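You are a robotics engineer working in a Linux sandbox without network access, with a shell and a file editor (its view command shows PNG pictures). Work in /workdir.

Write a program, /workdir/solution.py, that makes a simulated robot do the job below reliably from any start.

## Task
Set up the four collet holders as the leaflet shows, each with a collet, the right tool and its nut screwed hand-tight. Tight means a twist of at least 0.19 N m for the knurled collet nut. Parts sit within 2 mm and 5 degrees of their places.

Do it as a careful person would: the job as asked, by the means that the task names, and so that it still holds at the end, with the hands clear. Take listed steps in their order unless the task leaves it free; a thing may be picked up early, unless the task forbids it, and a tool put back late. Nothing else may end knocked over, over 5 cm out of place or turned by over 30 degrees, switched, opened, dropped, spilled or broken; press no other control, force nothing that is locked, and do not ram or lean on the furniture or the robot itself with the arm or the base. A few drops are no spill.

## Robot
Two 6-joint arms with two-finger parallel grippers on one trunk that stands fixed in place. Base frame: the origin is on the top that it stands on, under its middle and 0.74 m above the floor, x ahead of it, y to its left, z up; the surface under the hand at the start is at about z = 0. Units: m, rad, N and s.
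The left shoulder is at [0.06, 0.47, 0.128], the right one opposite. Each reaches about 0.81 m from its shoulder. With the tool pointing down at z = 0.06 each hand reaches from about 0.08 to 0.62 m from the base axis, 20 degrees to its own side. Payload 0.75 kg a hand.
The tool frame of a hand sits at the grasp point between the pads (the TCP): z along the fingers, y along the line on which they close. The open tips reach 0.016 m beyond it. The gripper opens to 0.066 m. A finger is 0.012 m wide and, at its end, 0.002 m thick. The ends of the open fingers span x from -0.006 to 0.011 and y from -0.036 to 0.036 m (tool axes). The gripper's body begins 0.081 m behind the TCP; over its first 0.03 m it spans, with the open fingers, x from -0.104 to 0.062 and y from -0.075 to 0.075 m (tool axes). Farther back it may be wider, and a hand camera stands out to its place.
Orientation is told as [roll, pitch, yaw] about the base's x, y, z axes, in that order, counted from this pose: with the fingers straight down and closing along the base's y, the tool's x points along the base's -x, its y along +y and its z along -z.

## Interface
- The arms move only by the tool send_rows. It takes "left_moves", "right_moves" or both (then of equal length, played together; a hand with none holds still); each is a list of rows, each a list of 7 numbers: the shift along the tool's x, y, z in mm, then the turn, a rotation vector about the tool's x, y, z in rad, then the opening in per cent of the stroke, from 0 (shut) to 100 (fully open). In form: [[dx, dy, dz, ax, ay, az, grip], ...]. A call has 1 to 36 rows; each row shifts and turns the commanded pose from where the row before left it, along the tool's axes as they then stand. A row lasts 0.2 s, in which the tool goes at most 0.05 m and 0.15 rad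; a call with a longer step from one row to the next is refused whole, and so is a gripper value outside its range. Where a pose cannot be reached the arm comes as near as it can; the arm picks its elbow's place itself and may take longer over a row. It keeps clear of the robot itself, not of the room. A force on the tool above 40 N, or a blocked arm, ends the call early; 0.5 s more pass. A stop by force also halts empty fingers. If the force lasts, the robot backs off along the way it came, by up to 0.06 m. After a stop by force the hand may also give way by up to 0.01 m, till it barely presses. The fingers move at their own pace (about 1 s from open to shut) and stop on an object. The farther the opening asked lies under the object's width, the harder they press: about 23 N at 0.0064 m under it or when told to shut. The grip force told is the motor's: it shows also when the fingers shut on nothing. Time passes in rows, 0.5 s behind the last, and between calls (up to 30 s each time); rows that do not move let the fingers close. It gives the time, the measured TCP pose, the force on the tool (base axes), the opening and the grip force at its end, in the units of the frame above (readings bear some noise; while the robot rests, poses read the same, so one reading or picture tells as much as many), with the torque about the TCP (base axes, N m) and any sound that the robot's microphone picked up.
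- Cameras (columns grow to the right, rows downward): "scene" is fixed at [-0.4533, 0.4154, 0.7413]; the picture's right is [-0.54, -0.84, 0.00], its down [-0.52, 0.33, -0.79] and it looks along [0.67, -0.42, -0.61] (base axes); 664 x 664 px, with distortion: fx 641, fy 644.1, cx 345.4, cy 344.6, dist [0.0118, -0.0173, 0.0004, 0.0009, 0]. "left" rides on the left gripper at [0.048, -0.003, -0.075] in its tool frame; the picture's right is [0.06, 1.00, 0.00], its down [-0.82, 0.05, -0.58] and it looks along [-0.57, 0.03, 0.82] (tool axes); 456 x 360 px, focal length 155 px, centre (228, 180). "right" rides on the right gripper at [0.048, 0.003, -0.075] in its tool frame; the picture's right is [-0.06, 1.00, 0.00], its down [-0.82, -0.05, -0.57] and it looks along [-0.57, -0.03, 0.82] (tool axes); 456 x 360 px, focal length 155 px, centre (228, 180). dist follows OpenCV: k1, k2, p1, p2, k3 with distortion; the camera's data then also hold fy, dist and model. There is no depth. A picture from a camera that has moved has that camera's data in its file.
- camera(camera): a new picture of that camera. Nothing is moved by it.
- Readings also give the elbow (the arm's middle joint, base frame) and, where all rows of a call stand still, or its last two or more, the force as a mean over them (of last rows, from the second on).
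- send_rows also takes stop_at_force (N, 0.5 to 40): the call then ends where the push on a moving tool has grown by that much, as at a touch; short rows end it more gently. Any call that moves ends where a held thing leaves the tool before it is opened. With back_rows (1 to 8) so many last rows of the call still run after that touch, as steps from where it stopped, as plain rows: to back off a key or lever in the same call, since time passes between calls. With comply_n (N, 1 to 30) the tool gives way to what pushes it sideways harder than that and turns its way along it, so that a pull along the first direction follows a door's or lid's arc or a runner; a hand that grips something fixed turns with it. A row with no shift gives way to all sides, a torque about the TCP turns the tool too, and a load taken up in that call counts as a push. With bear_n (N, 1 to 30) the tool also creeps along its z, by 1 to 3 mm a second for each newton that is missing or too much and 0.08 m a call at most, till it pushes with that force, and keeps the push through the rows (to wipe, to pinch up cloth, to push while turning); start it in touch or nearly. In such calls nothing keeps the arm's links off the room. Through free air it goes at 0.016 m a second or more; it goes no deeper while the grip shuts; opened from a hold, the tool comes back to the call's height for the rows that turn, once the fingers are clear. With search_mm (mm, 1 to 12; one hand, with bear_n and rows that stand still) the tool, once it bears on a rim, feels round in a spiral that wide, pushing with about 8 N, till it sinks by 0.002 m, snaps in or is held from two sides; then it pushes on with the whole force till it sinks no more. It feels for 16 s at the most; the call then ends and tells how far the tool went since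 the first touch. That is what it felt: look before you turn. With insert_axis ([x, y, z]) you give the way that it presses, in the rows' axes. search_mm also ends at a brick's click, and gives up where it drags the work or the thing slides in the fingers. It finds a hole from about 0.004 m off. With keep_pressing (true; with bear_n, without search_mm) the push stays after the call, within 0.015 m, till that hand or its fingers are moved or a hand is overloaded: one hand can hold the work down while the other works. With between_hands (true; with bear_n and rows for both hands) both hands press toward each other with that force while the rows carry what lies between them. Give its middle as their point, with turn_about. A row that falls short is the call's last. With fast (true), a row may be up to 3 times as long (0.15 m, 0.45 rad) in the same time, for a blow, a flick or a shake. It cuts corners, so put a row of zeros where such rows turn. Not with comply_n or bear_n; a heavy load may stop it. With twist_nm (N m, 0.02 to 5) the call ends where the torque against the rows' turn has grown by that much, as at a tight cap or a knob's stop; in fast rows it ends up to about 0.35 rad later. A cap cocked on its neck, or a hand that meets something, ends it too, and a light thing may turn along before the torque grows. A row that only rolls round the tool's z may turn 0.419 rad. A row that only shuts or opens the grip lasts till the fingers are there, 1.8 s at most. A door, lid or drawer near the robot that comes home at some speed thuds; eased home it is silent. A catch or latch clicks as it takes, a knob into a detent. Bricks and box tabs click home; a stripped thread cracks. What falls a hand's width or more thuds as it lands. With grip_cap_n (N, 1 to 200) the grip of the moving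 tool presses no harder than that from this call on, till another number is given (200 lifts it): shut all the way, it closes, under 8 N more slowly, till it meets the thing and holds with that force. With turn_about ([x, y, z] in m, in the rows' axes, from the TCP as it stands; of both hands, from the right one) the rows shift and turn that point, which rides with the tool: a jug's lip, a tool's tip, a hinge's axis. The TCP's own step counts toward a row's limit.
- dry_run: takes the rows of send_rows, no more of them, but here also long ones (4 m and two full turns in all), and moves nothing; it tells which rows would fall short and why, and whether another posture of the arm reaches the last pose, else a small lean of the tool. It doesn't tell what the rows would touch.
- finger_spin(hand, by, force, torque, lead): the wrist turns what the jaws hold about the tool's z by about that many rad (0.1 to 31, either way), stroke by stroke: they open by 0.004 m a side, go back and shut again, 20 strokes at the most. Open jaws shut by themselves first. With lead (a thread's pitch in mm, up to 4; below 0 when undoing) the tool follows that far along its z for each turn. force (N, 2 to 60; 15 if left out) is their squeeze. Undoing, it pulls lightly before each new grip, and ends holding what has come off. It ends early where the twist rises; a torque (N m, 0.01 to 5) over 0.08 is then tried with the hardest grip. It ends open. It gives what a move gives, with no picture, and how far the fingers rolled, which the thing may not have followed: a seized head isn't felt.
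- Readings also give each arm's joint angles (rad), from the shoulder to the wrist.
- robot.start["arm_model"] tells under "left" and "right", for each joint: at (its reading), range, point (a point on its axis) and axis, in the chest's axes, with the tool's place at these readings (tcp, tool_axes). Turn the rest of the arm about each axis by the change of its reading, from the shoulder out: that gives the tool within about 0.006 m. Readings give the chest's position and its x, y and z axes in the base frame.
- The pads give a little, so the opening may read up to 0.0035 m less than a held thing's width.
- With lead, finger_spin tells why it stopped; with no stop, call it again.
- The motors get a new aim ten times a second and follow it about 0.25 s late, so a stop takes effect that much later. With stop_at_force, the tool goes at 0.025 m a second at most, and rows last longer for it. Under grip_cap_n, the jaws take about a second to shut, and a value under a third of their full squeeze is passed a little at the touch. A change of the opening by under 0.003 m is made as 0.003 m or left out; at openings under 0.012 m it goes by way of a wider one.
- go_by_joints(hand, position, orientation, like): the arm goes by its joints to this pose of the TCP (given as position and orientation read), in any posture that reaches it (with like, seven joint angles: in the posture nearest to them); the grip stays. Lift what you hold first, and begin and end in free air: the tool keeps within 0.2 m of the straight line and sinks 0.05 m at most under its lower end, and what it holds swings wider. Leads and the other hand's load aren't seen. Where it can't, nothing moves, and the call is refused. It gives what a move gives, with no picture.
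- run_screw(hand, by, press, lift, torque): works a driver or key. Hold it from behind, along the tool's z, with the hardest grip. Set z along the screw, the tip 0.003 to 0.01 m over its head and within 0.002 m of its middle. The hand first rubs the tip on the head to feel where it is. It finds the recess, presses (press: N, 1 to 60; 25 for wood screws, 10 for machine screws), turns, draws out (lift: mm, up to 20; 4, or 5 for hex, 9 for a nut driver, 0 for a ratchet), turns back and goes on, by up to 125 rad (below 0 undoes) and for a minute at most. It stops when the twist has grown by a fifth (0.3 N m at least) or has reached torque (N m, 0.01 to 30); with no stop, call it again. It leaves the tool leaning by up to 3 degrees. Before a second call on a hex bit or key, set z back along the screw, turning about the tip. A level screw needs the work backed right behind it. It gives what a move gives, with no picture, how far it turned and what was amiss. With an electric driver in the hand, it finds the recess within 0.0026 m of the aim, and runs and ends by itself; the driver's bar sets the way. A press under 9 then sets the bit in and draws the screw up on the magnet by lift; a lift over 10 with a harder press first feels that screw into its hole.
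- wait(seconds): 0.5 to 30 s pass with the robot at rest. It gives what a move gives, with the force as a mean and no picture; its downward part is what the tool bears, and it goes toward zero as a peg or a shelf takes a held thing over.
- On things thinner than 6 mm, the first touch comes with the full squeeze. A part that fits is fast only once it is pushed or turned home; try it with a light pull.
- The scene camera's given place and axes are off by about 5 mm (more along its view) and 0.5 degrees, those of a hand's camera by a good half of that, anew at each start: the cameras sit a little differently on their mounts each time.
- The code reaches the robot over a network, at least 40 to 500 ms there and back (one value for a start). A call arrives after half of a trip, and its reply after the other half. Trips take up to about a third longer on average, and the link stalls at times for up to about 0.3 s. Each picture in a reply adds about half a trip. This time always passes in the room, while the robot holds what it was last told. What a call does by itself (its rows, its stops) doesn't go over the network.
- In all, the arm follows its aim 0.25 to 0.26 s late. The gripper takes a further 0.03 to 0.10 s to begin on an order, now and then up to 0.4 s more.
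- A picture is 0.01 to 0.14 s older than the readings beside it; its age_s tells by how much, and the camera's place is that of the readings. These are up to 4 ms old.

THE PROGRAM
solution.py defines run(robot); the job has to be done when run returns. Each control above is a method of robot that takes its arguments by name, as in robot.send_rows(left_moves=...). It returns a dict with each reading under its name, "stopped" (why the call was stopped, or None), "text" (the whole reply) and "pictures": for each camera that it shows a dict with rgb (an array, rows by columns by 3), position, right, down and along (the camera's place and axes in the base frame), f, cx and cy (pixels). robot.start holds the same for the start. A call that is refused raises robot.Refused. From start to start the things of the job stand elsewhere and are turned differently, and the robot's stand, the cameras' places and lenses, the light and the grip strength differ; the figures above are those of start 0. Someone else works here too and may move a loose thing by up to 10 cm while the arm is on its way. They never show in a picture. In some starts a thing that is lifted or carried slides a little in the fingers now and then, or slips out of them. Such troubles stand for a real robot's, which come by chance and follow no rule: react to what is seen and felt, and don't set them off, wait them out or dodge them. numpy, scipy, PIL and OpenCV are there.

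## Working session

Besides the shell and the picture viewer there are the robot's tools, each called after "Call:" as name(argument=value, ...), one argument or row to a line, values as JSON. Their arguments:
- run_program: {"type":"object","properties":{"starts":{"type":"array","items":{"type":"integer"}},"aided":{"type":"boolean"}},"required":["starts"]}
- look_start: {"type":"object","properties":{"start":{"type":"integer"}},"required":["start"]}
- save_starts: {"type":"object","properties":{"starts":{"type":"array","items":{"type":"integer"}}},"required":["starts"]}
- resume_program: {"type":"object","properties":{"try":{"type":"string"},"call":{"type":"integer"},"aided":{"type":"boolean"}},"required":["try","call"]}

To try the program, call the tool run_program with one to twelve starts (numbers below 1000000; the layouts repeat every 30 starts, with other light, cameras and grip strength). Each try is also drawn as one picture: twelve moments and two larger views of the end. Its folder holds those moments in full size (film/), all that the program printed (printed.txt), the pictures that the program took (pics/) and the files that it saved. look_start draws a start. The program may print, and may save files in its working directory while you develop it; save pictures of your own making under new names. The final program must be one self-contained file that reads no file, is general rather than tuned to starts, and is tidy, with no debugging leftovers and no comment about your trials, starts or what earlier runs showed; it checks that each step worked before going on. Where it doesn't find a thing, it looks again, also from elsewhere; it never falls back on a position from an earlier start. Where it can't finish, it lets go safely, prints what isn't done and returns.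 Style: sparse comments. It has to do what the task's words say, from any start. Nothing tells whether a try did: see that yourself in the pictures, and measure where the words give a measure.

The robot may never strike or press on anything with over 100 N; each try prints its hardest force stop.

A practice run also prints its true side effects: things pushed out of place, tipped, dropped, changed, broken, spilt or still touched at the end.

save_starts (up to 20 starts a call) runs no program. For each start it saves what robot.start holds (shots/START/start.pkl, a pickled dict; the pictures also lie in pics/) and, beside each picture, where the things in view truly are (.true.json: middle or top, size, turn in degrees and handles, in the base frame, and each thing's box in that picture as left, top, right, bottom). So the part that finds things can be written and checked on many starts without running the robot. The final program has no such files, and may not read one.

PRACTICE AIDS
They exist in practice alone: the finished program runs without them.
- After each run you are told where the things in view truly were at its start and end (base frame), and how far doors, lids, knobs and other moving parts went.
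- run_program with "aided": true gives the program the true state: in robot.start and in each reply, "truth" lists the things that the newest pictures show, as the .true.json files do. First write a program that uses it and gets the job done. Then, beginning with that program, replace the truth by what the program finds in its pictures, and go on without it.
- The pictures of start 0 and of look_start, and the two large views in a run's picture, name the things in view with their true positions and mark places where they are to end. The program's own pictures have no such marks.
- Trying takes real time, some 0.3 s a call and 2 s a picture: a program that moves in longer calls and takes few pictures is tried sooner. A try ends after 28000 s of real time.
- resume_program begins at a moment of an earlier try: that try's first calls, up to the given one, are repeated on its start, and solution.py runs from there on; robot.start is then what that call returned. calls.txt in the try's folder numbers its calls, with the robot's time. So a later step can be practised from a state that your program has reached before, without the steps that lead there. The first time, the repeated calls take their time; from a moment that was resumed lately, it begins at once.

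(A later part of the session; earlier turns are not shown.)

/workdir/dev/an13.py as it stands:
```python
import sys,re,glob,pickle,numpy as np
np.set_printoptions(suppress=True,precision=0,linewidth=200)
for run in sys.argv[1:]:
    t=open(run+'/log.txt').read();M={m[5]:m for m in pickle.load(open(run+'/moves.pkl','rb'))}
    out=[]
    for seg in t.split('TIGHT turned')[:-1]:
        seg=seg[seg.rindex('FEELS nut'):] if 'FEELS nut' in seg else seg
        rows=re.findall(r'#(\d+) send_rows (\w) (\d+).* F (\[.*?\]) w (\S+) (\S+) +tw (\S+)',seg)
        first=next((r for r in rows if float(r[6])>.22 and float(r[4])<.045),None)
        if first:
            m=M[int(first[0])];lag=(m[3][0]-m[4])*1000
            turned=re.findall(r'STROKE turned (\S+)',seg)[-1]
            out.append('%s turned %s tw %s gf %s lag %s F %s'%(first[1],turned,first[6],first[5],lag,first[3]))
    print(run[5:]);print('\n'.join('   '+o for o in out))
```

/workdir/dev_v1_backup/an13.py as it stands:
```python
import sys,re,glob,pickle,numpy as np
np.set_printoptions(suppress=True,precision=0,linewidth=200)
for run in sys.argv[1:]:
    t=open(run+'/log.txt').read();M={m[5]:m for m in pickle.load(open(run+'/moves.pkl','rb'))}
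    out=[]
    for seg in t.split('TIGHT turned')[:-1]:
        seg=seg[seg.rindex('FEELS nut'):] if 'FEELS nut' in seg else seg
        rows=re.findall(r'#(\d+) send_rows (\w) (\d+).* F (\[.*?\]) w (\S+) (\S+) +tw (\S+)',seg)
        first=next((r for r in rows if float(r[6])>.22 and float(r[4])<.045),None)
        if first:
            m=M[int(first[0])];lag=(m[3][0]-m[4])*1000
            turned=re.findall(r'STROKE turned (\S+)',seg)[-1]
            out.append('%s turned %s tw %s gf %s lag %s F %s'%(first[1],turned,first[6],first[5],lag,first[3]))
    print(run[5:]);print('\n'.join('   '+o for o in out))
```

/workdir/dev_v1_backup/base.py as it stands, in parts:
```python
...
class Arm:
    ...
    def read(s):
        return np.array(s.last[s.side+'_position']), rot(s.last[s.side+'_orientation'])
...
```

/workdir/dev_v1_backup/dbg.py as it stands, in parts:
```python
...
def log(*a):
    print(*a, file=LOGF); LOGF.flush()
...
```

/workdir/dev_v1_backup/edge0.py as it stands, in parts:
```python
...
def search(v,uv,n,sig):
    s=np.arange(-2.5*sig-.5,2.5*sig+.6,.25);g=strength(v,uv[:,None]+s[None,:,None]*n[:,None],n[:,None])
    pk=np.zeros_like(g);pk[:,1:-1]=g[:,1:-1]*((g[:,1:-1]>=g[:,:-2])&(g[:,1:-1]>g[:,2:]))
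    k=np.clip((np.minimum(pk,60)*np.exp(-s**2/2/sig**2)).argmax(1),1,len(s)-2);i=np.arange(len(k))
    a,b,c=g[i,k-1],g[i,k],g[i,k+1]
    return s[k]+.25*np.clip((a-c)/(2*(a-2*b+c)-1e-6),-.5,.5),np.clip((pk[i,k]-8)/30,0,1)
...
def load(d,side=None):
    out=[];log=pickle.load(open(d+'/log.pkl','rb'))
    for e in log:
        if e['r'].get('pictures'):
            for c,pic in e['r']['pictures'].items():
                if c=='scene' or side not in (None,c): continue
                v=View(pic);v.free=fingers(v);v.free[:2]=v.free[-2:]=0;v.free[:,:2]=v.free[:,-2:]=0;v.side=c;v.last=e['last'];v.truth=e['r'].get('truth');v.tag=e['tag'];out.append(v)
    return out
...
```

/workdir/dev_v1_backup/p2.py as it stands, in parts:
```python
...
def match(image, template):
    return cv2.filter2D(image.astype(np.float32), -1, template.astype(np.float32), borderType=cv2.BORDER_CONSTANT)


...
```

Call:
run_program(
  starts=[554,366,121,44,176,52,55,46,23,47,302,491],
  aided=true,
)

```text
start 554: the program ran to its end; ended at 921 s after 758 calls; force stops 0; side effects: none; picture: runs/025_start554/film.png
truly, at the start (base frame, m): collet middle [0.376, 0.186, 0.027], turned -119.0 degrees; spot drill middle [0.431, -0.331, 0.043], turned -112.0 degrees; collet middle [0.097, 0.042, 0.017], turned -48.0 degrees; twist drill middle [0.361, -0.362, 0.05], turned -72.0 degrees; collet middle [0.29, 0.16, 0.017], turned 176.0 degrees; countersink middle [0.411, -0.381, 0.044], turned -32.0 degrees; collet middle [0.397, 0.112, 0.027], turned -68.0 degrees; reamer middle [0.381, -0.311, 0.048], turned 8.0 degrees; knurled collet nut middle [0.242, 0.042, 0.012], turned 148.0 degrees; knurled collet nut middle [0.23, -0.037, 0.012], turned -43.0 degrees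; knurled collet nut middle [0.122, -0.097, 0.012], turned 174.0 degrees; knurled collet nut middle [0.138, -0.258, 0.012], turned -46.0 degrees; collet block middle [0.386, 0.149, 0.01], turned -119.0 degrees; leaflet middle [0.576, 0.031, 0.133], turned -87.0 degrees; tool block middle [0.396, -0.346, 0.016], turned -112.0 degrees
truly, at the end (base frame, m): collet middle [0.335, 0.019, 0.072], turned -90.0 degrees; spot drill middle [0.335, 0.019, 0.083], turned -110.0 degrees; collet middle [0.335, -0.22, 0.072], turned -120.0 degrees; twist drill middle [0.335, -0.061, 0.09], turned -69.0 degrees; collet middle [0.335, -0.06, 0.072], turned -145.0 degrees; countersink middle [0.334, -0.14, 0.084], turned -32.0 degrees; collet middle [0.335, -0.14, 0.072], turned -80.0 degrees; reamer middle [0.335, -0.22, 0.088], turned -6.0 degrees; knurled collet nut middle [0.335, 0.02, 0.08], turned 167.0 degrees; knurled collet nut middle [0.335, -0.06, 0.08], turned 94.0 degrees; knurled collet nut middle [0.335, -0.14, 0.08], turned 77.0 degrees; knurled collet nut middle [0.335, -0.22, 0.08], turned -98.0 degrees; tool block middle [0.396, -0.346, 0.016], turned -112.0 degrees; collet block middle [0.386, 0.149, 0.01], turned -119.0 degrees
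All four holders are set up.

start 366: the program ran to its end; ended at 858 s after 779 calls; force stops 0; side effects: none; picture: runs/025_start366/film.png
truly, at the start (base frame, m): collet middle [0.108, 0.279, 0.027], turned -88.0 degrees; spot drill middle [0.251, -0.264, 0.043], turned -100.0 degrees; collet middle [-0.056, 0.165, 0.017], turned 88.0 degrees; twist drill middle [0.188, -0.307, 0.05], turned -60.0 degrees; collet middle [0.337, 0.194, 0.017], turned 72.0 degrees; countersink middle [0.241, -0.317, 0.044], turned -20.0 degrees; collet middle [0.164, 0.227, 0.027], turned -37.0 degrees; reamer middle [0.198, -0.254, 0.048], turned 20.0 degrees; knurled collet nut middle [-0.02, 0.092, 0.012], turned 97.0 degrees; knurled collet nut middle [0.105, 0.026, 0.012], turned -64.0 degrees; knurled collet nut middle [0.02, -0.112, 0.012], turned 117.0 degrees; knurled collet nut middle [0.052, -0.2, 0.012], turned -151.0 degrees; leaflet middle [0.462, -0.1, 0.133], turned -102.0 degrees; collet block middle [0.136, 0.253, 0.01], turned -88.0 degrees; tool block middle [0.22, -0.285, 0.016], turned -100.0 degrees
truly, at the end (base frame, m): collet middle [0.186, 0.12, 0.072], turned -30.0 degrees; spot drill middle [0.185, 0.12, 0.083], turned -114.0 degrees; collet middle [0.185, -0.12, 0.072], turned 163.0 degrees; twist drill middle [0.185, 0.04, 0.09], turned -90.0 degrees; collet middle [0.185, -0.04, 0.072], turned 100.0 degrees; countersink middle [0.185, -0.04, 0.084], turned -37.0 degrees; collet middle [0.185, 0.04, 0.072], turned 5.0 degrees; reamer middle [0.185, -0.12, 0.088], turned -24.0 degrees; knurled collet nut middle [0.185, 0.12, 0.08], turned 67.0 degrees; knurled collet nut middle [0.185, 0.04, 0.08], turned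 78.0 degrees; knurled collet nut middle [0.185, -0.04, 0.08], turned 20.0 degrees; knurled collet nut middle [0.185, -0.12, 0.08], turned 134.0 degrees; tool block middle [0.22, -0.285, 0.016], turned -100.0 degrees; collet block middle [0.136, 0.254, 0.01], turned -88.0 degrees
All four holders are set up.

start 121: the program ran to its end; ended at 1044 s after 783 calls; force stops 0; side effects: none; picture: runs/025_start121/film.png
truly, at the start (base frame, m): collet middle [0.139, 0.319, 0.027], turned -62.0 degrees; spot drill middle [0.192, -0.245, 0.043], turned -99.0 degrees; collet middle [0.279, 0.241, 0.017], turned -35.0 degrees; twist drill middle [0.13, -0.289, 0.05], turned -59.0 degrees; collet middle [0.186, 0.193, 0.017], turned 121.0 degrees; countersink middle [0.184, -0.298, 0.044], turned -19.0 degrees; collet middle [0.264, 0.173, 0.017], turned -84.0 degrees; reamer middle [0.139, -0.236, 0.048], turned 21.0 degrees; knurled collet nut middle [0.152, 0.085, 0.012], turned 177.0 degrees; knurled collet nut middle [0.056, 0.099, 0.012], turned -91.0 degrees; knurled collet nut middle [0.155, -0.039, 0.012], turned -17.0 degrees; knurled collet nut middle [-0.028, -0.103, 0.012], turned -78.0 degrees; leaflet middle [0.492, -0.101, 0.133], turned -100.0 degrees; collet block middle [0.176, 0.308, 0.01], turned -62.0 degrees; tool block middle [0.161, -0.267, 0.016], turned -99.0 degrees
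truly, at the end (base frame, m): collet middle [0.235, 0.12, 0.072], turned -21.0 degrees; spot drill middle [0.235, 0.12, 0.083], turned -173.0 degrees; collet middle [0.235, 0.04, 0.072], turned -2.0 degrees; twist drill middle [0.235, 0.039, 0.09], turned 59.0 degrees; countersink middle [0.235, -0.039, 0.084], turned -39.0 degrees; reamer middle [0.235, -0.12, 0.088], turned -40.0 degrees; knurled collet nut middle [0.235, 0.04, 0.08], turned -32.0 degrees; knurled collet nut middle [0.235, 0.12, 0.08], turned -20.0 degrees; knurled collet nut middle [0.235, -0.04, 0.08], turned 156.0 degrees; knurled collet nut middle [0.235, -0.12, 0.08], turned -101.0 degrees; collet block middle [0.176, 0.308, 0.01], turned -62.0 degrees; tool block middle [0.16, -0.269, 0.016], turned -99.0 degrees
T3: the collet is not where it was
All four holders are set up.

start 44: the program ran to its end; ended at 928 s after 736 calls; force stops 0; side effects: none; picture: runs/025_start44/film.png
truly, at the start (base frame, m): collet middle [0.376, 0.186, 0.027], turned -119.0 degrees; spot drill middle [0.431, -0.331, 0.043], turned -112.0 degrees; collet middle [0.097, 0.042, 0.017], turned -48.0 degrees; twist drill middle [0.361, -0.362, 0.05], turned -72.0 degrees; collet middle [0.29, 0.16, 0.017], turned 176.0 degrees; countersink middle [0.411, -0.381, 0.044], turned -32.0 degrees; collet middle [0.397, 0.112, 0.027], turned -68.0 degrees; reamer middle [0.381, -0.311, 0.048], turned 8.0 degrees; knurled collet nut middle [0.242, 0.042, 0.012], turned 148.0 degrees; knurled collet nut middle [0.23, -0.037, 0.012], turned -43.0 degrees; knurled collet nut middle [0.122, -0.097, 0.012], turned 174.0 degrees; knurled collet nut middle [0.138, -0.258, 0.012], turned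 -46.0 degrees; collet block middle [0.386, 0.149, 0.01], turned -119.0 degrees; leaflet middle [0.576, 0.031, 0.133], turned -87.0 degrees; tool block middle [0.396, -0.346, 0.016], turned -112.0 degrees
truly, at the end (base frame, m): collet middle [0.335, 0.02, 0.072], turned -89.0 degrees; spot drill middle [0.335, 0.02, 0.083], turned -111.0 degrees; collet middle [0.336, -0.22, 0.072], turned -122.0 degrees; twist drill middle [0.335, -0.06, 0.09], turned -70.0 degrees; collet middle [0.335, -0.06, 0.072], turned -142.0 degrees; countersink middle [0.335, -0.14, 0.084], turned -32.0 degrees; collet middle [0.335, -0.14, 0.072], turned -36.0 degrees; reamer middle [0.335, -0.22, 0.088], turned -6.0 degrees; knurled collet nut middle [0.335, 0.02, 0.08], turned -146.0 degrees; knurled collet nut middle [0.335, -0.06, 0.08], turned 99.0 degrees; knurled collet nut middle [0.335, -0.14, 0.08], turned 75.0 degrees; knurled collet nut middle [0.335, -0.22, 0.08], turned -163.0 degrees; tool block middle [0.396, -0.346, 0.016], turned -112.0 degrees; collet block middle [0.386, 0.149, 0.01], turned -119.0 degrees
All four holders are set up.

start 176: the program ran to its end; ended at 936 s after 747 calls; force stops 0; side effects: none; picture: runs/025_start176/film.png
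truly, at the start (base frame, m): collet middle [0.335, 0.272, 0.027], turned -98.0 degrees; spot drill middle [0.254, -0.298, 0.043], turned -79.0 degrees; collet middle [0.327, 0.219, 0.027], turned -81.0 degrees; twist drill middle [0.211, -0.361, 0.05], turned -39.0 degrees; collet middle [0.218, 0.184, 0.017], turned 85.0 degrees; countersink middle [0.264, -0.351, 0.044], turned 1.0 degrees; collet middle [0.381, 0.211, 0.027], turned -47.0 degrees; reamer middle [0.201, -0.308, 0.048], turned 41.0 degrees; knurled collet nut middle [0.098, 0.107, 0.012], turned -31.0 degrees; knurled collet nut middle [0.208, 0.107, 0.012], turned -122.0 degrees; knurled collet nut middle [0.131, -0.106, 0.012], turned -27.0 degrees; knurled collet nut middle [0.197, -0.159, 0.012], turned -1.0 degrees; leaflet middle [0.449, -0.164, 0.133], turned -87.0 degrees; collet block middle [0.358, 0.241, 0.01], turned -98.0 degrees; tool block middle [0.232, -0.33, 0.016], turned -79.0 degrees
truly, at the end (base frame, m): collet middle [0.285, 0.07, 0.072], turned -82.0 degrees; spot drill middle [0.285, 0.07, 0.083], turned -81.0 degrees; twist drill middle [0.285, -0.009, 0.09], turned -55.0 degrees; collet middle [0.285, -0.17, 0.072], turned 28.0 degrees; countersink middle [0.285, -0.09, 0.084], turned -15.0 degrees; collet middle [0.284, -0.09, 0.072], turned -31.0 degrees; reamer middle [0.285, -0.17, 0.088], turned -4.0 degrees; knurled collet nut middle [0.285, 0.07, 0.08], turned 29.0 degrees; knurled collet nut middle [0.285, -0.01, 0.08], turned -137.0 degrees; knurled collet nut middle [0.285, -0.09, 0.08], turned -98.0 degrees; knurled collet nut middle [0.285, -0.17, 0.08], turned -165.0 degrees; tool block middle [0.232, -0.33, 0.016], turned -79.0 degrees; collet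 block middle [0.358, 0.242, 0.01], turned -98.0 degrees; leaflet middle [0.449, -0.164, 0.133], turned -87.0 degrees
All four holders are set up.

start 52: the program ran to its end; ended at 928 s after 754 calls; force stops 0; side effects: none; picture: runs/025_start52/film.png
truly, at the start (base frame, m): collet middle [0.248, 0.222, 0.027], turned -99.0 degrees; spot drill middle [0.327, -0.353, 0.043], turned -77.0 degrees; collet middle [0.082, 0.142, 0.017], turned 128.0 degrees; twist drill middle [0.287, -0.418, 0.05], turned -37.0 degrees; collet middle [0.302, 0.214, 0.027], turned -65.0 degrees; countersink middle [0.34, -0.405, 0.044], turned 3.0 degrees; collet middle [0.294, 0.16, 0.027], turned -48.0 degrees; reamer middle [0.275, -0.365, 0.048], turned 43.0 degrees; knurled collet nut middle [0.144, 0.068, 0.012], turned 164.0 degrees; knurled collet nut middle [0.142, -0.063, 0.012], turned 129.0 degrees; knurled collet nut middle [0.144, -0.143, 0.012], turned 41.0 degrees; knurled collet nut middle [0.088, -0.278, 0.012], turned 129.0 degrees; leaflet middle [0.522, -0.035, 0.133], turned -91.0 degrees; collet block middle [0.271, 0.191, 0.01], turned -99.0 degrees; tool block middle [0.307, -0.385, 0.016], turned -77.0 degrees
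truly, at the end (base frame, m): collet middle [0.235, 0.02, 0.072], turned -53.0 degrees; spot drill middle [0.235, 0.02, 0.083], turned -90.0 degrees; collet middle [0.235, -0.22, 0.072], turned 56.0 degrees; twist drill middle [0.235, -0.06, 0.09], turned -37.0 degrees; collet middle [0.235, -0.059, 0.072], turned 179.0 degrees; countersink middle [0.235, -0.14, 0.084], turned 4.0 degrees; collet middle [0.235, -0.14, 0.072], turned -109.0 degrees; reamer middle [0.235, -0.22, 0.088], turned -1.0 degrees; knurled collet nut middle [0.235, 0.02, 0.08], turned -69.0 degrees; knurled collet nut middle [0.235, -0.06, 0.08], turned -93.0 degrees; knurled collet nut middle [0.235, -0.14, 0.08], turned -108.0 degrees; knurled collet nut middle [0.235, -0.22, 0.08], turned 56.0 degrees; tool block middle [0.307, -0.385, 0.016], turned -77.0 degrees; collet block middle [0.271, 0.191, 0.01], turned -99.0 degrees
All four holders are set up.

start 55: the program ran to its end; ended at 825 s after 743 calls; force stops 0; side effects: none; picture: runs/025_start55/film.png
truly, at the start (base frame, m): collet middle [0.167, 0.287, 0.017], turned 167.0 degrees; spot drill middle [0.375, -0.349, 0.043], turned -107.0 degrees; collet middle [0.283, 0.174, 0.017], turned 86.0 degrees; twist drill middle [0.307, -0.384, 0.05], turned -67.0 degrees; collet middle [0.293, 0.258, 0.017], turned 20.0 degrees; countersink middle [0.359, -0.4, 0.044], turned -27.0 degrees; collet middle [0.333, 0.154, 0.017], turned -41.0 degrees; reamer middle [0.323, -0.333, 0.048], turned 13.0 degrees; knurled collet nut middle [0.177, 0.054, 0.012], turned 168.0 degrees; knurled collet nut middle [0.194, -0.132, 0.012], turned 61.0 degrees; knurled collet nut middle [0.089, -0.143, 0.012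], turned 144.0 degrees; knurled collet nut middle [0.146, -0.236, 0.012], turned -26.0 degrees; leaflet middle [0.492, 0.039, 0.133], turned -83.0 degrees; tool block middle [0.341, -0.366, 0.016], turned -107.0 degrees; collet block middle [0.178, 0.223, 0.01], turned -88.0 degrees
truly, at the end (base frame, m): collet middle [0.285, 0.069, 0.072], turned -120.0 degrees; spot drill middle [0.285, 0.069, 0.083], turned -78.0 degrees; collet middle [0.285, -0.091, 0.072], turned 118.0 degrees; twist drill middle [0.285, -0.01, 0.09], turned -67.0 degrees; countersink middle [0.285, -0.091, 0.084], turned -26.0 degrees; collet middle [0.285, -0.17, 0.072], turned -70.0 degrees; reamer middle [0.285, -0.17, 0.088], turned -1.0 degrees; knurled collet nut middle [0.285, 0.07, 0.08], turned -132.0 degrees; knurled collet nut middle [0.285, -0.01, 0.08], turned -162.0 degrees; knurled collet nut middle [0.285, -0.09, 0.08], turned 26.0 degrees; knurled collet nut middle [0.285, -0.17, 0.08], turned -79.0 degrees; tool block middle [0.341, -0.366, 0.016], turned -107.0 degrees; collet block middle [0.178, 0.223, 0.01], turned -88.0 degrees
All four holders are set up.

start 46: the program ran to its end; ended at 840 s after 767 calls; force stops 0; side effects: none; picture: runs/025_start46/film.png
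truly, at the start (base frame, m): collet middle [0.153, 0.343, 0.027], turned -103.0 degrees; spot drill middle [0.417, -0.237, 0.043], turned -120.0 degrees; collet middle [0.248, 0.159, 0.017], turned 118.0 degrees; twist drill middle [0.343, -0.257, 0.05], turned -80.0 degrees; collet middle [0.312, 0.358, 0.017], turned 32.0 degrees; countersink middle [0.39, -0.284, 0.044], turned -40.0 degrees; collet middle [0.194, 0.279, 0.027], turned -52.0 degrees; reamer middle [0.37, -0.21, 0.048], turned 0.0 degrees; knurled collet nut middle [0.253, 0.091, 0.012], turned 79.0 degrees; knurled collet nut middle [0.187, 0.126, 0.012], turned 93.0 degrees; knurled collet nut middle [0.162, 0.044, 0.012], turned 150.0 degrees; knurled collet nut middle [0.19, -0.066, 0.012], turned 2.0 degrees; tool block middle [0.38, -0.247, 0.016], turned -120.0 degrees; collet block middle [0.174, 0.311, 0.01], turned -103.0 degrees
truly, at the end (base frame, m): collet middle [0.334, 0.09, 0.072], turned -60.0 degrees; spot drill middle [0.335, 0.17, 0.083], turned -167.0 degrees; collet middle [0.335, -0.07, 0.072], turned 150.0 degrees; twist drill middle [0.335, 0.09, 0.09], turned -74.0 degrees; collet middle [0.335, 0.17, 0.072], turned 49.0 degrees; countersink middle [0.335, 0.01, 0.084], turned -39.0 degrees; collet middle [0.335, 0.01, 0.072], turned -1.0 degrees; reamer middle [0.335, -0.07, 0.088], turned -30.0 degrees; knurled collet nut middle [0.335, 0.09, 0.08], turned -167.0 degrees; knurled collet nut middle [0.335, 0.17, 0.08], turned 81.0 degrees; knurled collet nut middle [0.335, 0.01, 0.08], turned -173.0 degrees; knurled collet nut middle [0.335, -0.07, 0.08], turned -115.0 degrees; collet block middle [0.174, 0.311, 0.01], turned -103.0 degrees; tool block middle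 [0.38, -0.247, 0.016], turned -120.0 degrees
All four holders are set up.

start 23: the program ran to its end; ended at 1058 s after 871 calls; force stops 0; side effects: none; picture: runs/025_start23/film.png
truly, at the start (base frame, m): collet middle [0.218, 0.318, 0.017], turned 33.0 degrees; spot drill middle [0.214, -0.153, 0.043], turned -89.0 degrees; collet middle [0.203, 0.229, 0.017], turned -178.0 degrees; twist drill middle [0.161, -0.208, 0.05], turned -49.0 degrees; collet middle [0.392, 0.351, 0.027], turned -20.0 degrees; countersink middle [0.215, -0.207, 0.044], turned -9.0 degrees; collet middle [0.423, 0.307, 0.027], turned -3.0 degrees; reamer middle [0.16, -0.154, 0.048], turned 31.0 degrees; knurled collet nut middle [0.188, 0.177, 0.012], turned 95.0 degrees; knurled collet nut middle [0.243, 0.053, 0.012], turned 24.0 degrees; knurled collet nut middle [0.26, -0.084, 0.012], turned -106.0 degrees; knurled collet nut middle [0.131, -0.077, 0.012], turned -106.0 degrees; tool block middle [0.187, -0.18, 0.016], turned -89.0 degrees; collet block middle [0.386, 0.313, 0.01], turned -54.0 degrees; leaflet middle [0.619, 0.139, 0.133], turned -88.0 degrees
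truly, at the end (base frame, m): collet middle [0.335, 0.09, 0.072], turned 49.0 degrees; spot drill middle [0.335, 0.17, 0.083], turned -29.0 degrees; collet middle [0.335, -0.07, 0.072], turned -120.0 degrees; twist drill middle [0.335, 0.09, 0.09], turned -93.0 degrees; countersink middle [0.335, 0.01, 0.084], turned -36.0 degrees; collet middle [0.335, 0.01, 0.072], turned 1.0 degrees; reamer middle [0.335, -0.07, 0.088], turned -23.0 degrees; knurled collet nut middle [0.335, 0.17, 0.08], turned 81.0 degrees; knurled collet nut middle [0.335, 0.09, 0.08], turned -165.0 degrees; knurled collet nut middle [0.335, -0.07, 0.08], turned 23.0 degrees; knurled collet nut middle [0.335, 0.01, 0.08], turned 3.0 degrees; collet block middle [0.385, 0.313, 0.01], turned -54.0 degrees; tool block middle [0.187, -0.179, 0.016], turned -88.0 degrees
T2: the collet is not where it was
All four holders are set up.

start 47: the program ran to its end; ended at 1141 s after 774 calls; force stops 0; side effects: none; picture: runs/025_start47/film.png
truly, at the start (base frame, m): collet middle [0.195, 0.289, 0.027], turned -103.0 degrees; spot drill middle [0.192, -0.273, 0.043], turned -66.0 degrees; collet middle [0.193, 0.125, 0.017], turned -173.0 degrees; twist drill middle [0.165, -0.344, 0.05], turned -26.0 degrees; collet middle [0.42, 0.232, 0.017], turned 135.0 degrees; countersink middle [0.214, -0.322, 0.044], turned 14.0 degrees; collet middle [0.325, 0.213, 0.017], turned -89.0 degrees; reamer middle [0.143, -0.295, 0.048], turned 54.0 degrees; knurled collet nut middle [0.113, 0.037, 0.012], turned -166.0 degrees; knurled collet nut middle [0.184, 0.004, 0.012], turned -175.0 degrees; knurled collet nut middle [0.155, -0.093, 0.012], turned 39.0 degrees;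 knurled collet nut middle [0.124, -0.174, 0.012], turned -44.0 degrees; leaflet middle [0.471, -0.1, 0.133], turned -92.0 degrees; collet block middle [0.215, 0.257, 0.01], turned -103.0 degrees; tool block middle [0.179, -0.309, 0.016], turned -66.0 degrees
truly, at the end (base frame, m): collet middle [0.285, 0.069, 0.072], turned -60.0 degrees; spot drill middle [0.285, 0.069, 0.083], turned 54.0 degrees; collet middle [0.285, -0.17, 0.072], turned 119.0 degrees; twist drill middle [0.285, -0.01, 0.09], turned -59.0 degrees; collet middle [0.285, -0.089, 0.072], turned 150.0 degrees; countersink middle [0.285, -0.09, 0.084], turned -18.0 degrees; collet middle [0.285, -0.01, 0.072], turned -74.0 degrees; reamer middle [0.285, -0.17, 0.088], turned 7.0 degrees; knurled collet nut middle [0.285, 0.07, 0.08], turned -162.0 degrees; knurled collet nut middle [0.285, -0.01, 0.08], turned -31.0 degrees; knurled collet nut middle [0.285, -0.09, 0.08], turned -73.0 degrees; knurled collet nut middle [0.285, -0.17, 0.08], turned -160.0 degrees; tool block middle [0.179, -0.309, 0.016], turned -66.0 degrees; collet block middle [0.215, 0.257, 0.01], turned -103.0 degrees; leaflet middle [0.471, -0.1, 0.133], turned -92.0 degrees
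All four holders are set up.

start 302: the program ran to its end; ended at 853 s after 758 calls; force stops 0; side effects: none; picture: runs/025_start302/film.png
truly, at the start (base frame, m): collet middle [0.323, 0.363, 0.027], turned -53.0 degrees; spot drill middle [0.287, -0.189, 0.043], turned -70.0 degrees; collet middle [0.179, 0.285, 0.017], turned -55.0 degrees; twist drill middle [0.255, -0.258, 0.05], turned -30.0 degrees; collet middle [0.367, 0.395, 0.027], turned -19.0 degrees; countersink middle [0.306, -0.239, 0.044], turned 10.0 degrees; collet middle [0.399, 0.352, 0.027], turned -2.0 degrees; reamer middle [0.236, -0.207, 0.048], turned 50.0 degrees; knurled collet nut middle [0.182, 0.131, 0.012], turned 85.0 degrees; knurled collet nut middle [0.07, 0.135, 0.012], turned 145.0 degrees; knurled collet nut middle [0.163, 0.037, 0.012], turned -26.0 degrees; knurled collet nut middle [0.107, -0.045, 0.012], turned -89.0 degrees; collet block middle [0.361, 0.357, 0.01], turned -53.0 degrees; tool block middle [0.271, -0.223, 0.016], turned -70.0 degrees
truly, at the end (base frame, m): collet middle [0.285, 0.09, 0.072], turned -54.0 degrees; spot drill middle [0.285, 0.17, 0.083], turned -10.0 degrees; collet middle [0.285, -0.07, 0.072], turned -27.0 degrees; twist drill middle [0.285, 0.09, 0.09], turned -32.0 degrees; countersink middle [0.285, 0.01, 0.084], turned -19.0 degrees; collet middle [0.285, 0.011, 0.072], turned 0.0 degrees; reamer middle [0.286, -0.07, 0.088], turned 5.0 degrees; knurled collet nut middle [0.285, 0.09, 0.08], turned 158.0 degrees; knurled collet nut middle [0.285, 0.17, 0.08], turned 143.0 degrees; knurled collet nut middle [0.285, 0.01, 0.08], turned -70.0 degrees; knurled collet nut middle [0.285, -0.07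, 0.08], turned -153.0 degrees; collet block middle [0.361, 0.357, 0.01], turned -53.0 degrees; tool block middle [0.271, -0.223, 0.016], turned -70.0 degrees
All four holders are set up.

start 491: the program ran to its end; ended at 1171 s after 810 calls; force stops 0; side effects: none; picture: runs/025_start491/film.png
truly, at the start (base frame, m): collet middle [0.376, 0.277, 0.027], turned -68.0 degrees; spot drill middle [0.385, -0.33, 0.043], turned -125.0 degrees; collet middle [0.225, 0.089, 0.017], turned 177.0 degrees; twist drill middle [0.31, -0.344, 0.05], turned -85.0 degrees; collet middle [0.426, 0.297, 0.027], turned -34.0 degrees; countersink middle [0.355, -0.375, 0.044], turned -45.0 degrees; collet middle [0.447, 0.247, 0.027], turned -17.0 degrees; reamer middle [0.341, -0.3, 0.048], turned -5.0 degrees; knurled collet nut middle [0.246, 0.016, 0.012], turned 80.0 degrees; knurled collet nut middle [0.164, -0.039, 0.012], turned 108.0 degrees; knurled collet nut middle [0.259, -0.078, 0.012], turned -179.0 degrees; knurled collet nut middle [0.169, -0.155, 0.012], turned -122.0 degrees; tool block middle [0.348, -0.337, 0.016], turned -125.0 degrees; collet block middle [0.412, 0.262, 0.01], turned -68.0 degrees; leaflet middle [0.63, 0.023, 0.133], turned -99.0 degrees
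truly, at the end (base frame, m): collet middle [0.335, -0.09, 0.072], turned -98.0 degrees; spot drill middle [0.335, 0.07, 0.083], turned -139.0 degrees; collet middle [0.335, 0.07, 0.072], turned -138.0 degrees; twist drill middle [0.335, -0.01, 0.09], turned -102.0 degrees; collet middle [0.335, -0.01, 0.072], turned -20.0 degrees; countersink middle [0.335, -0.09, 0.084], turned -44.0 degrees; reamer middle [0.334, -0.17, 0.088], turned -20.0 degrees; knurled collet nut middle [0.335, 0.07, 0.08], turned -153.0 degrees; knurled collet nut middle [0.335, -0.01, 0.08], turned 59.0 degrees; knurled collet nut middle [0.335, -0.09, 0.08], turned 20.0 degrees; knurled collet nut middle [0.335, -0.17, 0.08], turned 130.0 degrees; tool block middle [0.347, -0.338, 0.016], turned -124.0 degrees; collet block middle [0.411, 0.262, 0.01], turned -68.0 degrees
T4: the collet does not sit in T4
T1: no collet is within reach
All four holders are set up.
```

```bash
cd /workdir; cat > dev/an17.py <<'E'
import sys,re,numpy as np
for run in sys.argv[1:]:
    out=[]
    for seg in open(run+'/log.txt').read().split('PLAN ')[1:]:
        m=re.match(r'(.*?) (\d) (\w+) posture (\d) stop (\S+) lean (\S+)',seg);s=re.split(r'\nTROUBLE',seg)[0]
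        if 'TRUTH over' not in s and 'TILT' not in s: continue
        o=[]
        for l in s.split('\n'):
            if l.startswith('TILT'):
                t=re.search(r'clear (\d) \[(.*?)\] score (\S+)',l);v=[float(x) for x in t[2].split()]
                o.append(('(%.1f,%.1f)'%(v[0],v[1]) if t[1]=='1' else '(_,%.1f)'%v[1])+('' if float(t[3])>.7 else '?'))
            if l.startswith('BLOCKED'): o.append('B')
            if l.startswith('ERR'): o.append('E%.1f,%.1f'%tuple(float(x) for x in re.search(r'\[(.*?)\]',l)[1].split()))
        if 'TILT' in s or 'B' in o: out.append('%s l%s %s'%(m[1][:3],m[6],''.join(o)))
    print(run[14:],' | '.join(out))
E
python3 dev/an17.py runs/025_start*; python3 dev/an13.py runs/025_start* | awk '/turned/{printf "%s/%s ",$3,$5} /start/{printf "\n%s ",$1}'; echo; python3 - <<'E'
import pickle,glob,numpy as np
for r in sorted(glob.glob('/workdir/runs/025_start*')):
    M=pickle.load(open(r+'/moves.pkl','rb'));print(r[-8:],'max wrist lag %.0f'%(1000*max(abs(m[3][0]-m[4])[5] for m in M)),end='; ')
E
```

```text
121 bla l-0 (-1.1,-0.3)(_,0.3)E-0.3,-0.8 | bro l-0 (0.4,0.7)(_,-0.0)E0.3,-1.4 | gol l-0 (_,-0.4)(_,0.1)E-0.8,0.3
176 bla l-0 (-0.0,0.6)(_,-0.2)E-0.4,0.8 | bro l-0 (-2.0,1.1)(_,0.6)E-1.0,-0.7 | gol l-0 (_,0.8)?(_,0.7)?E0.3,-0.5
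23 bla l-0 (0.9,0.8)(_,-0.2)B(-0.4,-0.7)(_,0.3)E0.1,0.2 | bro l10 (-0.9,1.4)(_,0.2)B(_,-0.9)(_,-0.1)E1.9,-0.8 | gol l30 (0.8,0.4)(_,0.1)E-0.8,-0.5 | nut l-0 BE-0.6,0.3
302 bla l-0 (0.4,0.2)(_,0.0)E0.1,0.3 | bro l-0 (-0.8,0.9)(_,0.2)E0.2,-1.0 | sil l38 BE0.3,0.4 | gol l20 (-0.0,-0.9)(_,0.2)E0.0,0.6
366 bla l-0 (-0.2,-0.4)(_,0.0)E-0.6,0.3 | bro l-0 (-1.4,1.7)(_,0.1)E-0.4,0.6 | gol l-0 (_,-0.5)(_,-0.2)E-0.1,-1.0
44 bla l-0 (-0.7,0.2)(_,-0.5)E0.4,-0.4 | bro l-0 (-1.6,1.3)(_,0.1)E-0.6,-1.5 | gol l-0 (-1.2,-0.3)(_,0.2)E0.1,0.4
46 bla l-0 (-0.8,-0.1)(_,0.2)E-0.3,0.2 | bro l10 (-0.1,0.5)(_,0.1)E0.2,0.6 | sil l45 BE0.3,-0.2 | gol l30 (-0.8,0.1)(_,-0.1)E0.3,-0.4
47 bla l-0 (0.0,0.6)(_,-0.2)E-0.7,0.9 | bro l-0 (-2.2,1.6)(_,-0.3)?E0.1,0.5 | gol l-0 (0.4,-0.2)(_,0.3)E-0.1,-0.8
491 bla l-0 (-0.3,-0.2)(_,0.1)E-0.3,0.3 | bro l-0 (-0.8,0.7)(_,-0.2)E0.1,-0.3 | gol l-0 (-0.5,0.1)(_,-0.2)E-0.5,0.5
52 bla l-0 (-0.2,-0.1)(_,-0.2)E0.2,-0.2 | bro l-0 (-1.9,0.7)(_,0.6)E-1.1,0.3 | gol l-0 (-1.0,0.3)(_,0.5)E-0.1,-1.2
55 bla l-0 (-0.1,0.2)(_,-0.1)E0.3,0.1 | bro l-0 (-0.5,1.3)(_,-0.0)E-0.3,0.3 | gol l-0 (-0.3,0.2)(_,-0.4)E-0.0,-1.0
554 bla l-0 (-2.4,0.7)(_,-0.2)E0.6,-0.3 | bro l-0 (-0.2,0.3)(_,-0.1)B(-1.2,-2.3)(_,0.0)E0.9,-0.4 | gol l-0 (-2.3,0.3)(_,0.2)?E0.1,0.8

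025_start121 18.7/0.28 19.1/0.5 19.5/0.31 18.7/0.29 
025_start176 19.1/0.65 19.1/0.4 19.9/0.35 19.1/0.3 
025_start23 19.9/0.35 18.7/0.26 24.3/0.26 19.9/0.27 
025_start302 20.3/0.42 19.9/0.39 20.7/0.34 19.1/0.45 
025_start366 20.3/0.43 19.9/0.27 19.9/0.29 19.1/0.39 
025_start44 19.1/0.31 19.9/0.34 19.9/0.31 19.9/0.38 
025_start46 19.9/0.38 19.9/0.29 19.1/0.4 19.9/0.37 
025_start47 20.3/0.37 19.9/0.23 19.9/0.37 19.9/0.25 
025_start491 18.7/0.27 18.7/0.23 19.1/0.3 19.9/0.77 
025_start52 19.9/0.31 19.9/0.38 19.1/0.47 18.7/0.43 
025_start55 19.1/0.24 19.9/0.38 20.3/0.53 18.7/0.27 
025_start554 19.9/0.38 19.9/0.4 19.5/0.3 18.7/0.28 
start121 max wrist lag 59; start176 max wrist lag 74; _start23 max wrist lag 55; start302 max wrist lag 56; start366 max wrist lag 128; _start44 max wrist lag 86; _start46 max wrist lag 48; _start47 max wrist lag 46; start491 max wrist lag 82; _start52 max wrist lag 84; _start55 max wrist lag 82; start554 max wrist lag 86; 
```

```bash
cd /workdir && grep -nE "^(PLAN|TROUBLE|TRUTH (SEATED|lifted|over)|ERR|BLOCKED|FELL|GAVE)" runs/025_start491/log.txt | head -42 | cut -c1-170; grep -E "TRUTH" runs/025_start121/log.txt | grep -E "gripped|lifted" | grep -E "drill|reamer|sink" | cut -c1-150
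```

```text
210:PLAN collet 3 left posture 0 stop None lean 45 at [451.48 236.82   9.81] take [-29.52   0.   -45.  ] put [ 22.38   0.   -45.  ] gaps 19 15
227:TRUTH lifted collet centre-mine [-11.8    3.49  -1.3 ] tilt 2 mine 0 at [0.448, 0.249, 0.072]
242:TRUTH over collet centre-mine [-1.11  1.01  0.97] tilt 2 mine 0 at [0.332, -0.17, 0.101]
261:ERR collet left lean 45 [ 0.69 -0.97] tilt [-0.29  0.11] z 57.7
267:TROUBLE collet 3 the collet does not sit in T4
275:FELL IN
277:PLAN collet 2 left posture 0 stop None lean 20 at [381.95 267.95   9.91] take [  2.1   0.  -20. ] put [  4.28   0.   -20.  ] gaps 20 15
298:TRUTH lifted collet centre-mine [-8.63 -0.32 -0.17] tilt 0 mine 0 at [0.375, 0.278, 0.073]
312:TRUTH over collet centre-mine [0.5  0.9  1.82] tilt 1 mine 0 at [0.335, -0.089, 0.103]
334:ERR collet left lean 20 [ 0.38 -1.23] tilt [-0.08  0.04] z 60.0
340:TRUTH SEATED collet centre-mine [ 0.18 -0.01 -0.  ] tilt 0 mine 0 at [0.335, -0.09, 0.072]
342:PLAN collet 1 left posture 0 stop None lean 10 at [433.04 287.12   9.71] take [ -3.89   0.   -10.  ] put [ 45.54   0.   -10.  ] gaps 20 16
359:TRUTH lifted collet centre-mine [-8.17  0.65 -0.57] tilt 1 mine 0 at [0.426, 0.298, 0.072]
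370:TRUTH over collet centre-mine [-1.27 -0.37  1.11] tilt 0 mine 0 at [0.335, -0.01, 0.1]
388:ERR collet left lean 10 [-0.93  0.24] tilt [0.06 0.05] z 60.3
394:TRUTH SEATED collet centre-mine [-1.15  0.01 -0.  ] tilt 0 mine 0 at [0.335, -0.01, 0.072]
395:TROUBLE collet 0 no collet is within reach
450:PLAN collet 0 left posture 0 stop None lean -0 at [225.66  85.6   -0.08] take [6.64 0.   0.  ] put [40.69  0.    0.  ] gaps 37 16
469:TRUTH lifted collet centre-mine [-2.78 -3.61 -1.11] tilt 0 mine 0 at [0.225, 0.09, 0.06]
479:TRUTH over collet centre-mine [-1.63 -0.4  -0.72] tilt 0 mine 0 at [0.336, 0.07, 0.099]
495:ERR collet left lean 0 [0.75 0.11] tilt [-0.14  0.53] z 59.9
501:TRUTH SEATED collet centre-mine [-2.45  0.02 -0.  ] tilt 0 mine 0 at [0.335, 0.07, 0.072]
503:PLAN black reamer 3 right posture 0 stop None lean -0 at [ 336.59 -306.13    8.37] take [-0.66  0.    0.  ] put [-31.98   0.     0.  ] gaps 37 27
522:TRUTH lifted reamer centre-mine [ 3.   -0.72 -0.43] tilt 1 mine 0 at [0.34, -0.302, 0.091]
537:TRUTH over reamer centre-mine [ 1.62  0.3  -0.09] tilt 0 mine 0 at [0.335, -0.17, 0.136]
558:ERR black reamer right lean 0 [-0.32  0.29] tilt [0.37 0.31] z 47.9
564:TRUTH SEATED reamer centre-mine [ 0.55 -0.02  0.5 ] tilt 0 mine 0 at [0.334, -0.17, 0.088]
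565:PLAN brown countersink 2 right posture 0 stop None lean -0 at [ 348.84 -381.68    7.27] take [-2.  0.  0.] put [-38.67   0.     0.  ] gaps 24 15
590:TRUTH lifted countersink centre-mine [ 3.61  0.2  -1.25] tilt 1 mine 0 at [0.354, -0.376, 0.088]
602:TRUTH over countersink centre-mine [ 0.59 -0.03 -0.13] tilt 0 mine 0 at [0.335, -0.09, 0.132]
621:ERR brown countersink right lean 0 [ 0.14 -0.31] tilt [0.32 0.17] z 48.5
627:TRUTH SEATED countersink centre-mine [ 0.19 -0.01  0.5 ] tilt 0 mine 0 at [0.335, -0.09, 0.084]
629:PLAN silver spot drill 0 right posture 0 stop None lean 20 at [ 380.09 -337.91    7.98] take [ 22.61   0.   -20.  ] put [-32.74   0.   -20.  ] gaps 30 13
650:TRUTH lifted spot drill centre-mine [ 3.35  0.86 -1.25] tilt 0 mine 0 at [0.383, -0.331, 0.087]
660:TRUTH over spot drill centre-mine [-2.43  0.28 -0.59] tilt 0 mine 0 at [0.335, 0.07, 0.129]
683:ERR silver spot drill right lean 20 [-0.01  0.83] tilt [0.1  0.03] z 50.1
689:TRUTH SEATED spot drill centre-mine [-2.43  0.02  0.  ] tilt 0 mine 0 at [0.335, 0.07, 0.083]
690:PLAN gold twist drill 1 right posture 0 stop None lean -0 at [ 304.89 -350.13    8.53] take [3.86 0.   0.  ] put [-43.62   0.     0.  ] gaps 52 27
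709:TRUTH lifted twist drill centre-mine [ 3.38 -0.59 -0.25] tilt 0 mine 0 at [0.308, -0.346, 0.094]
727:TRUTH over twist drill centre-mine [-0.38 -0.93 -0.08] tilt 1 mine 0 at [0.335, -0.011, 0.137]
746:ERR gold twist drill right lean 0 [-0.47  0.48] tilt [-0.29 -0.02] z 49.4
752:TRUTH SEATED twist drill centre-mine [-1.13  0.    0.5 ] tilt 0 mine 0 at [0.335, -0.01, 0.09]
TRUTH gripped reamer centre-mine [-3.97  0.77 -0.47] tilt 1 mine 0 at [0.138, -0.236, 0.048]
TRUTH lifted reamer centre-mine [-4.22  1.71 -0.28] tilt 1 mine 0 at [0.137, -0.239, 0.091]
TRUTH gripped countersink centre-mine [-4.65  0.67 -1.91] tilt 0 mine 0 at [0.184, -0.298, 0.043]
TRUTH lifted countersink centre-mine [-4.81  0.14 -3.7 ] tilt 0 mine 0 at [0.182, -0.301, 0.085]
TRUTH gripped spot drill centre-mine [-5.08 -0.38 -2.1 ] tilt 2 mine 0 at [0.191, -0.245, 0.043]
TRUTH lifted spot drill centre-mine [-4.31 -0.72 -2.36] tilt 1 mine 0 at [0.19, -0.249, 0.084]
TRUTH gripped twist drill centre-mine [-5.03  1.36  0.02] tilt 1 mine 0 at [0.128, -0.291, 0.05]
TRUTH lifted twist drill centre-mine [-4.33  1.24 -0.22] tilt 1 mine 0 at [0.127, -0.293, 0.093]
```

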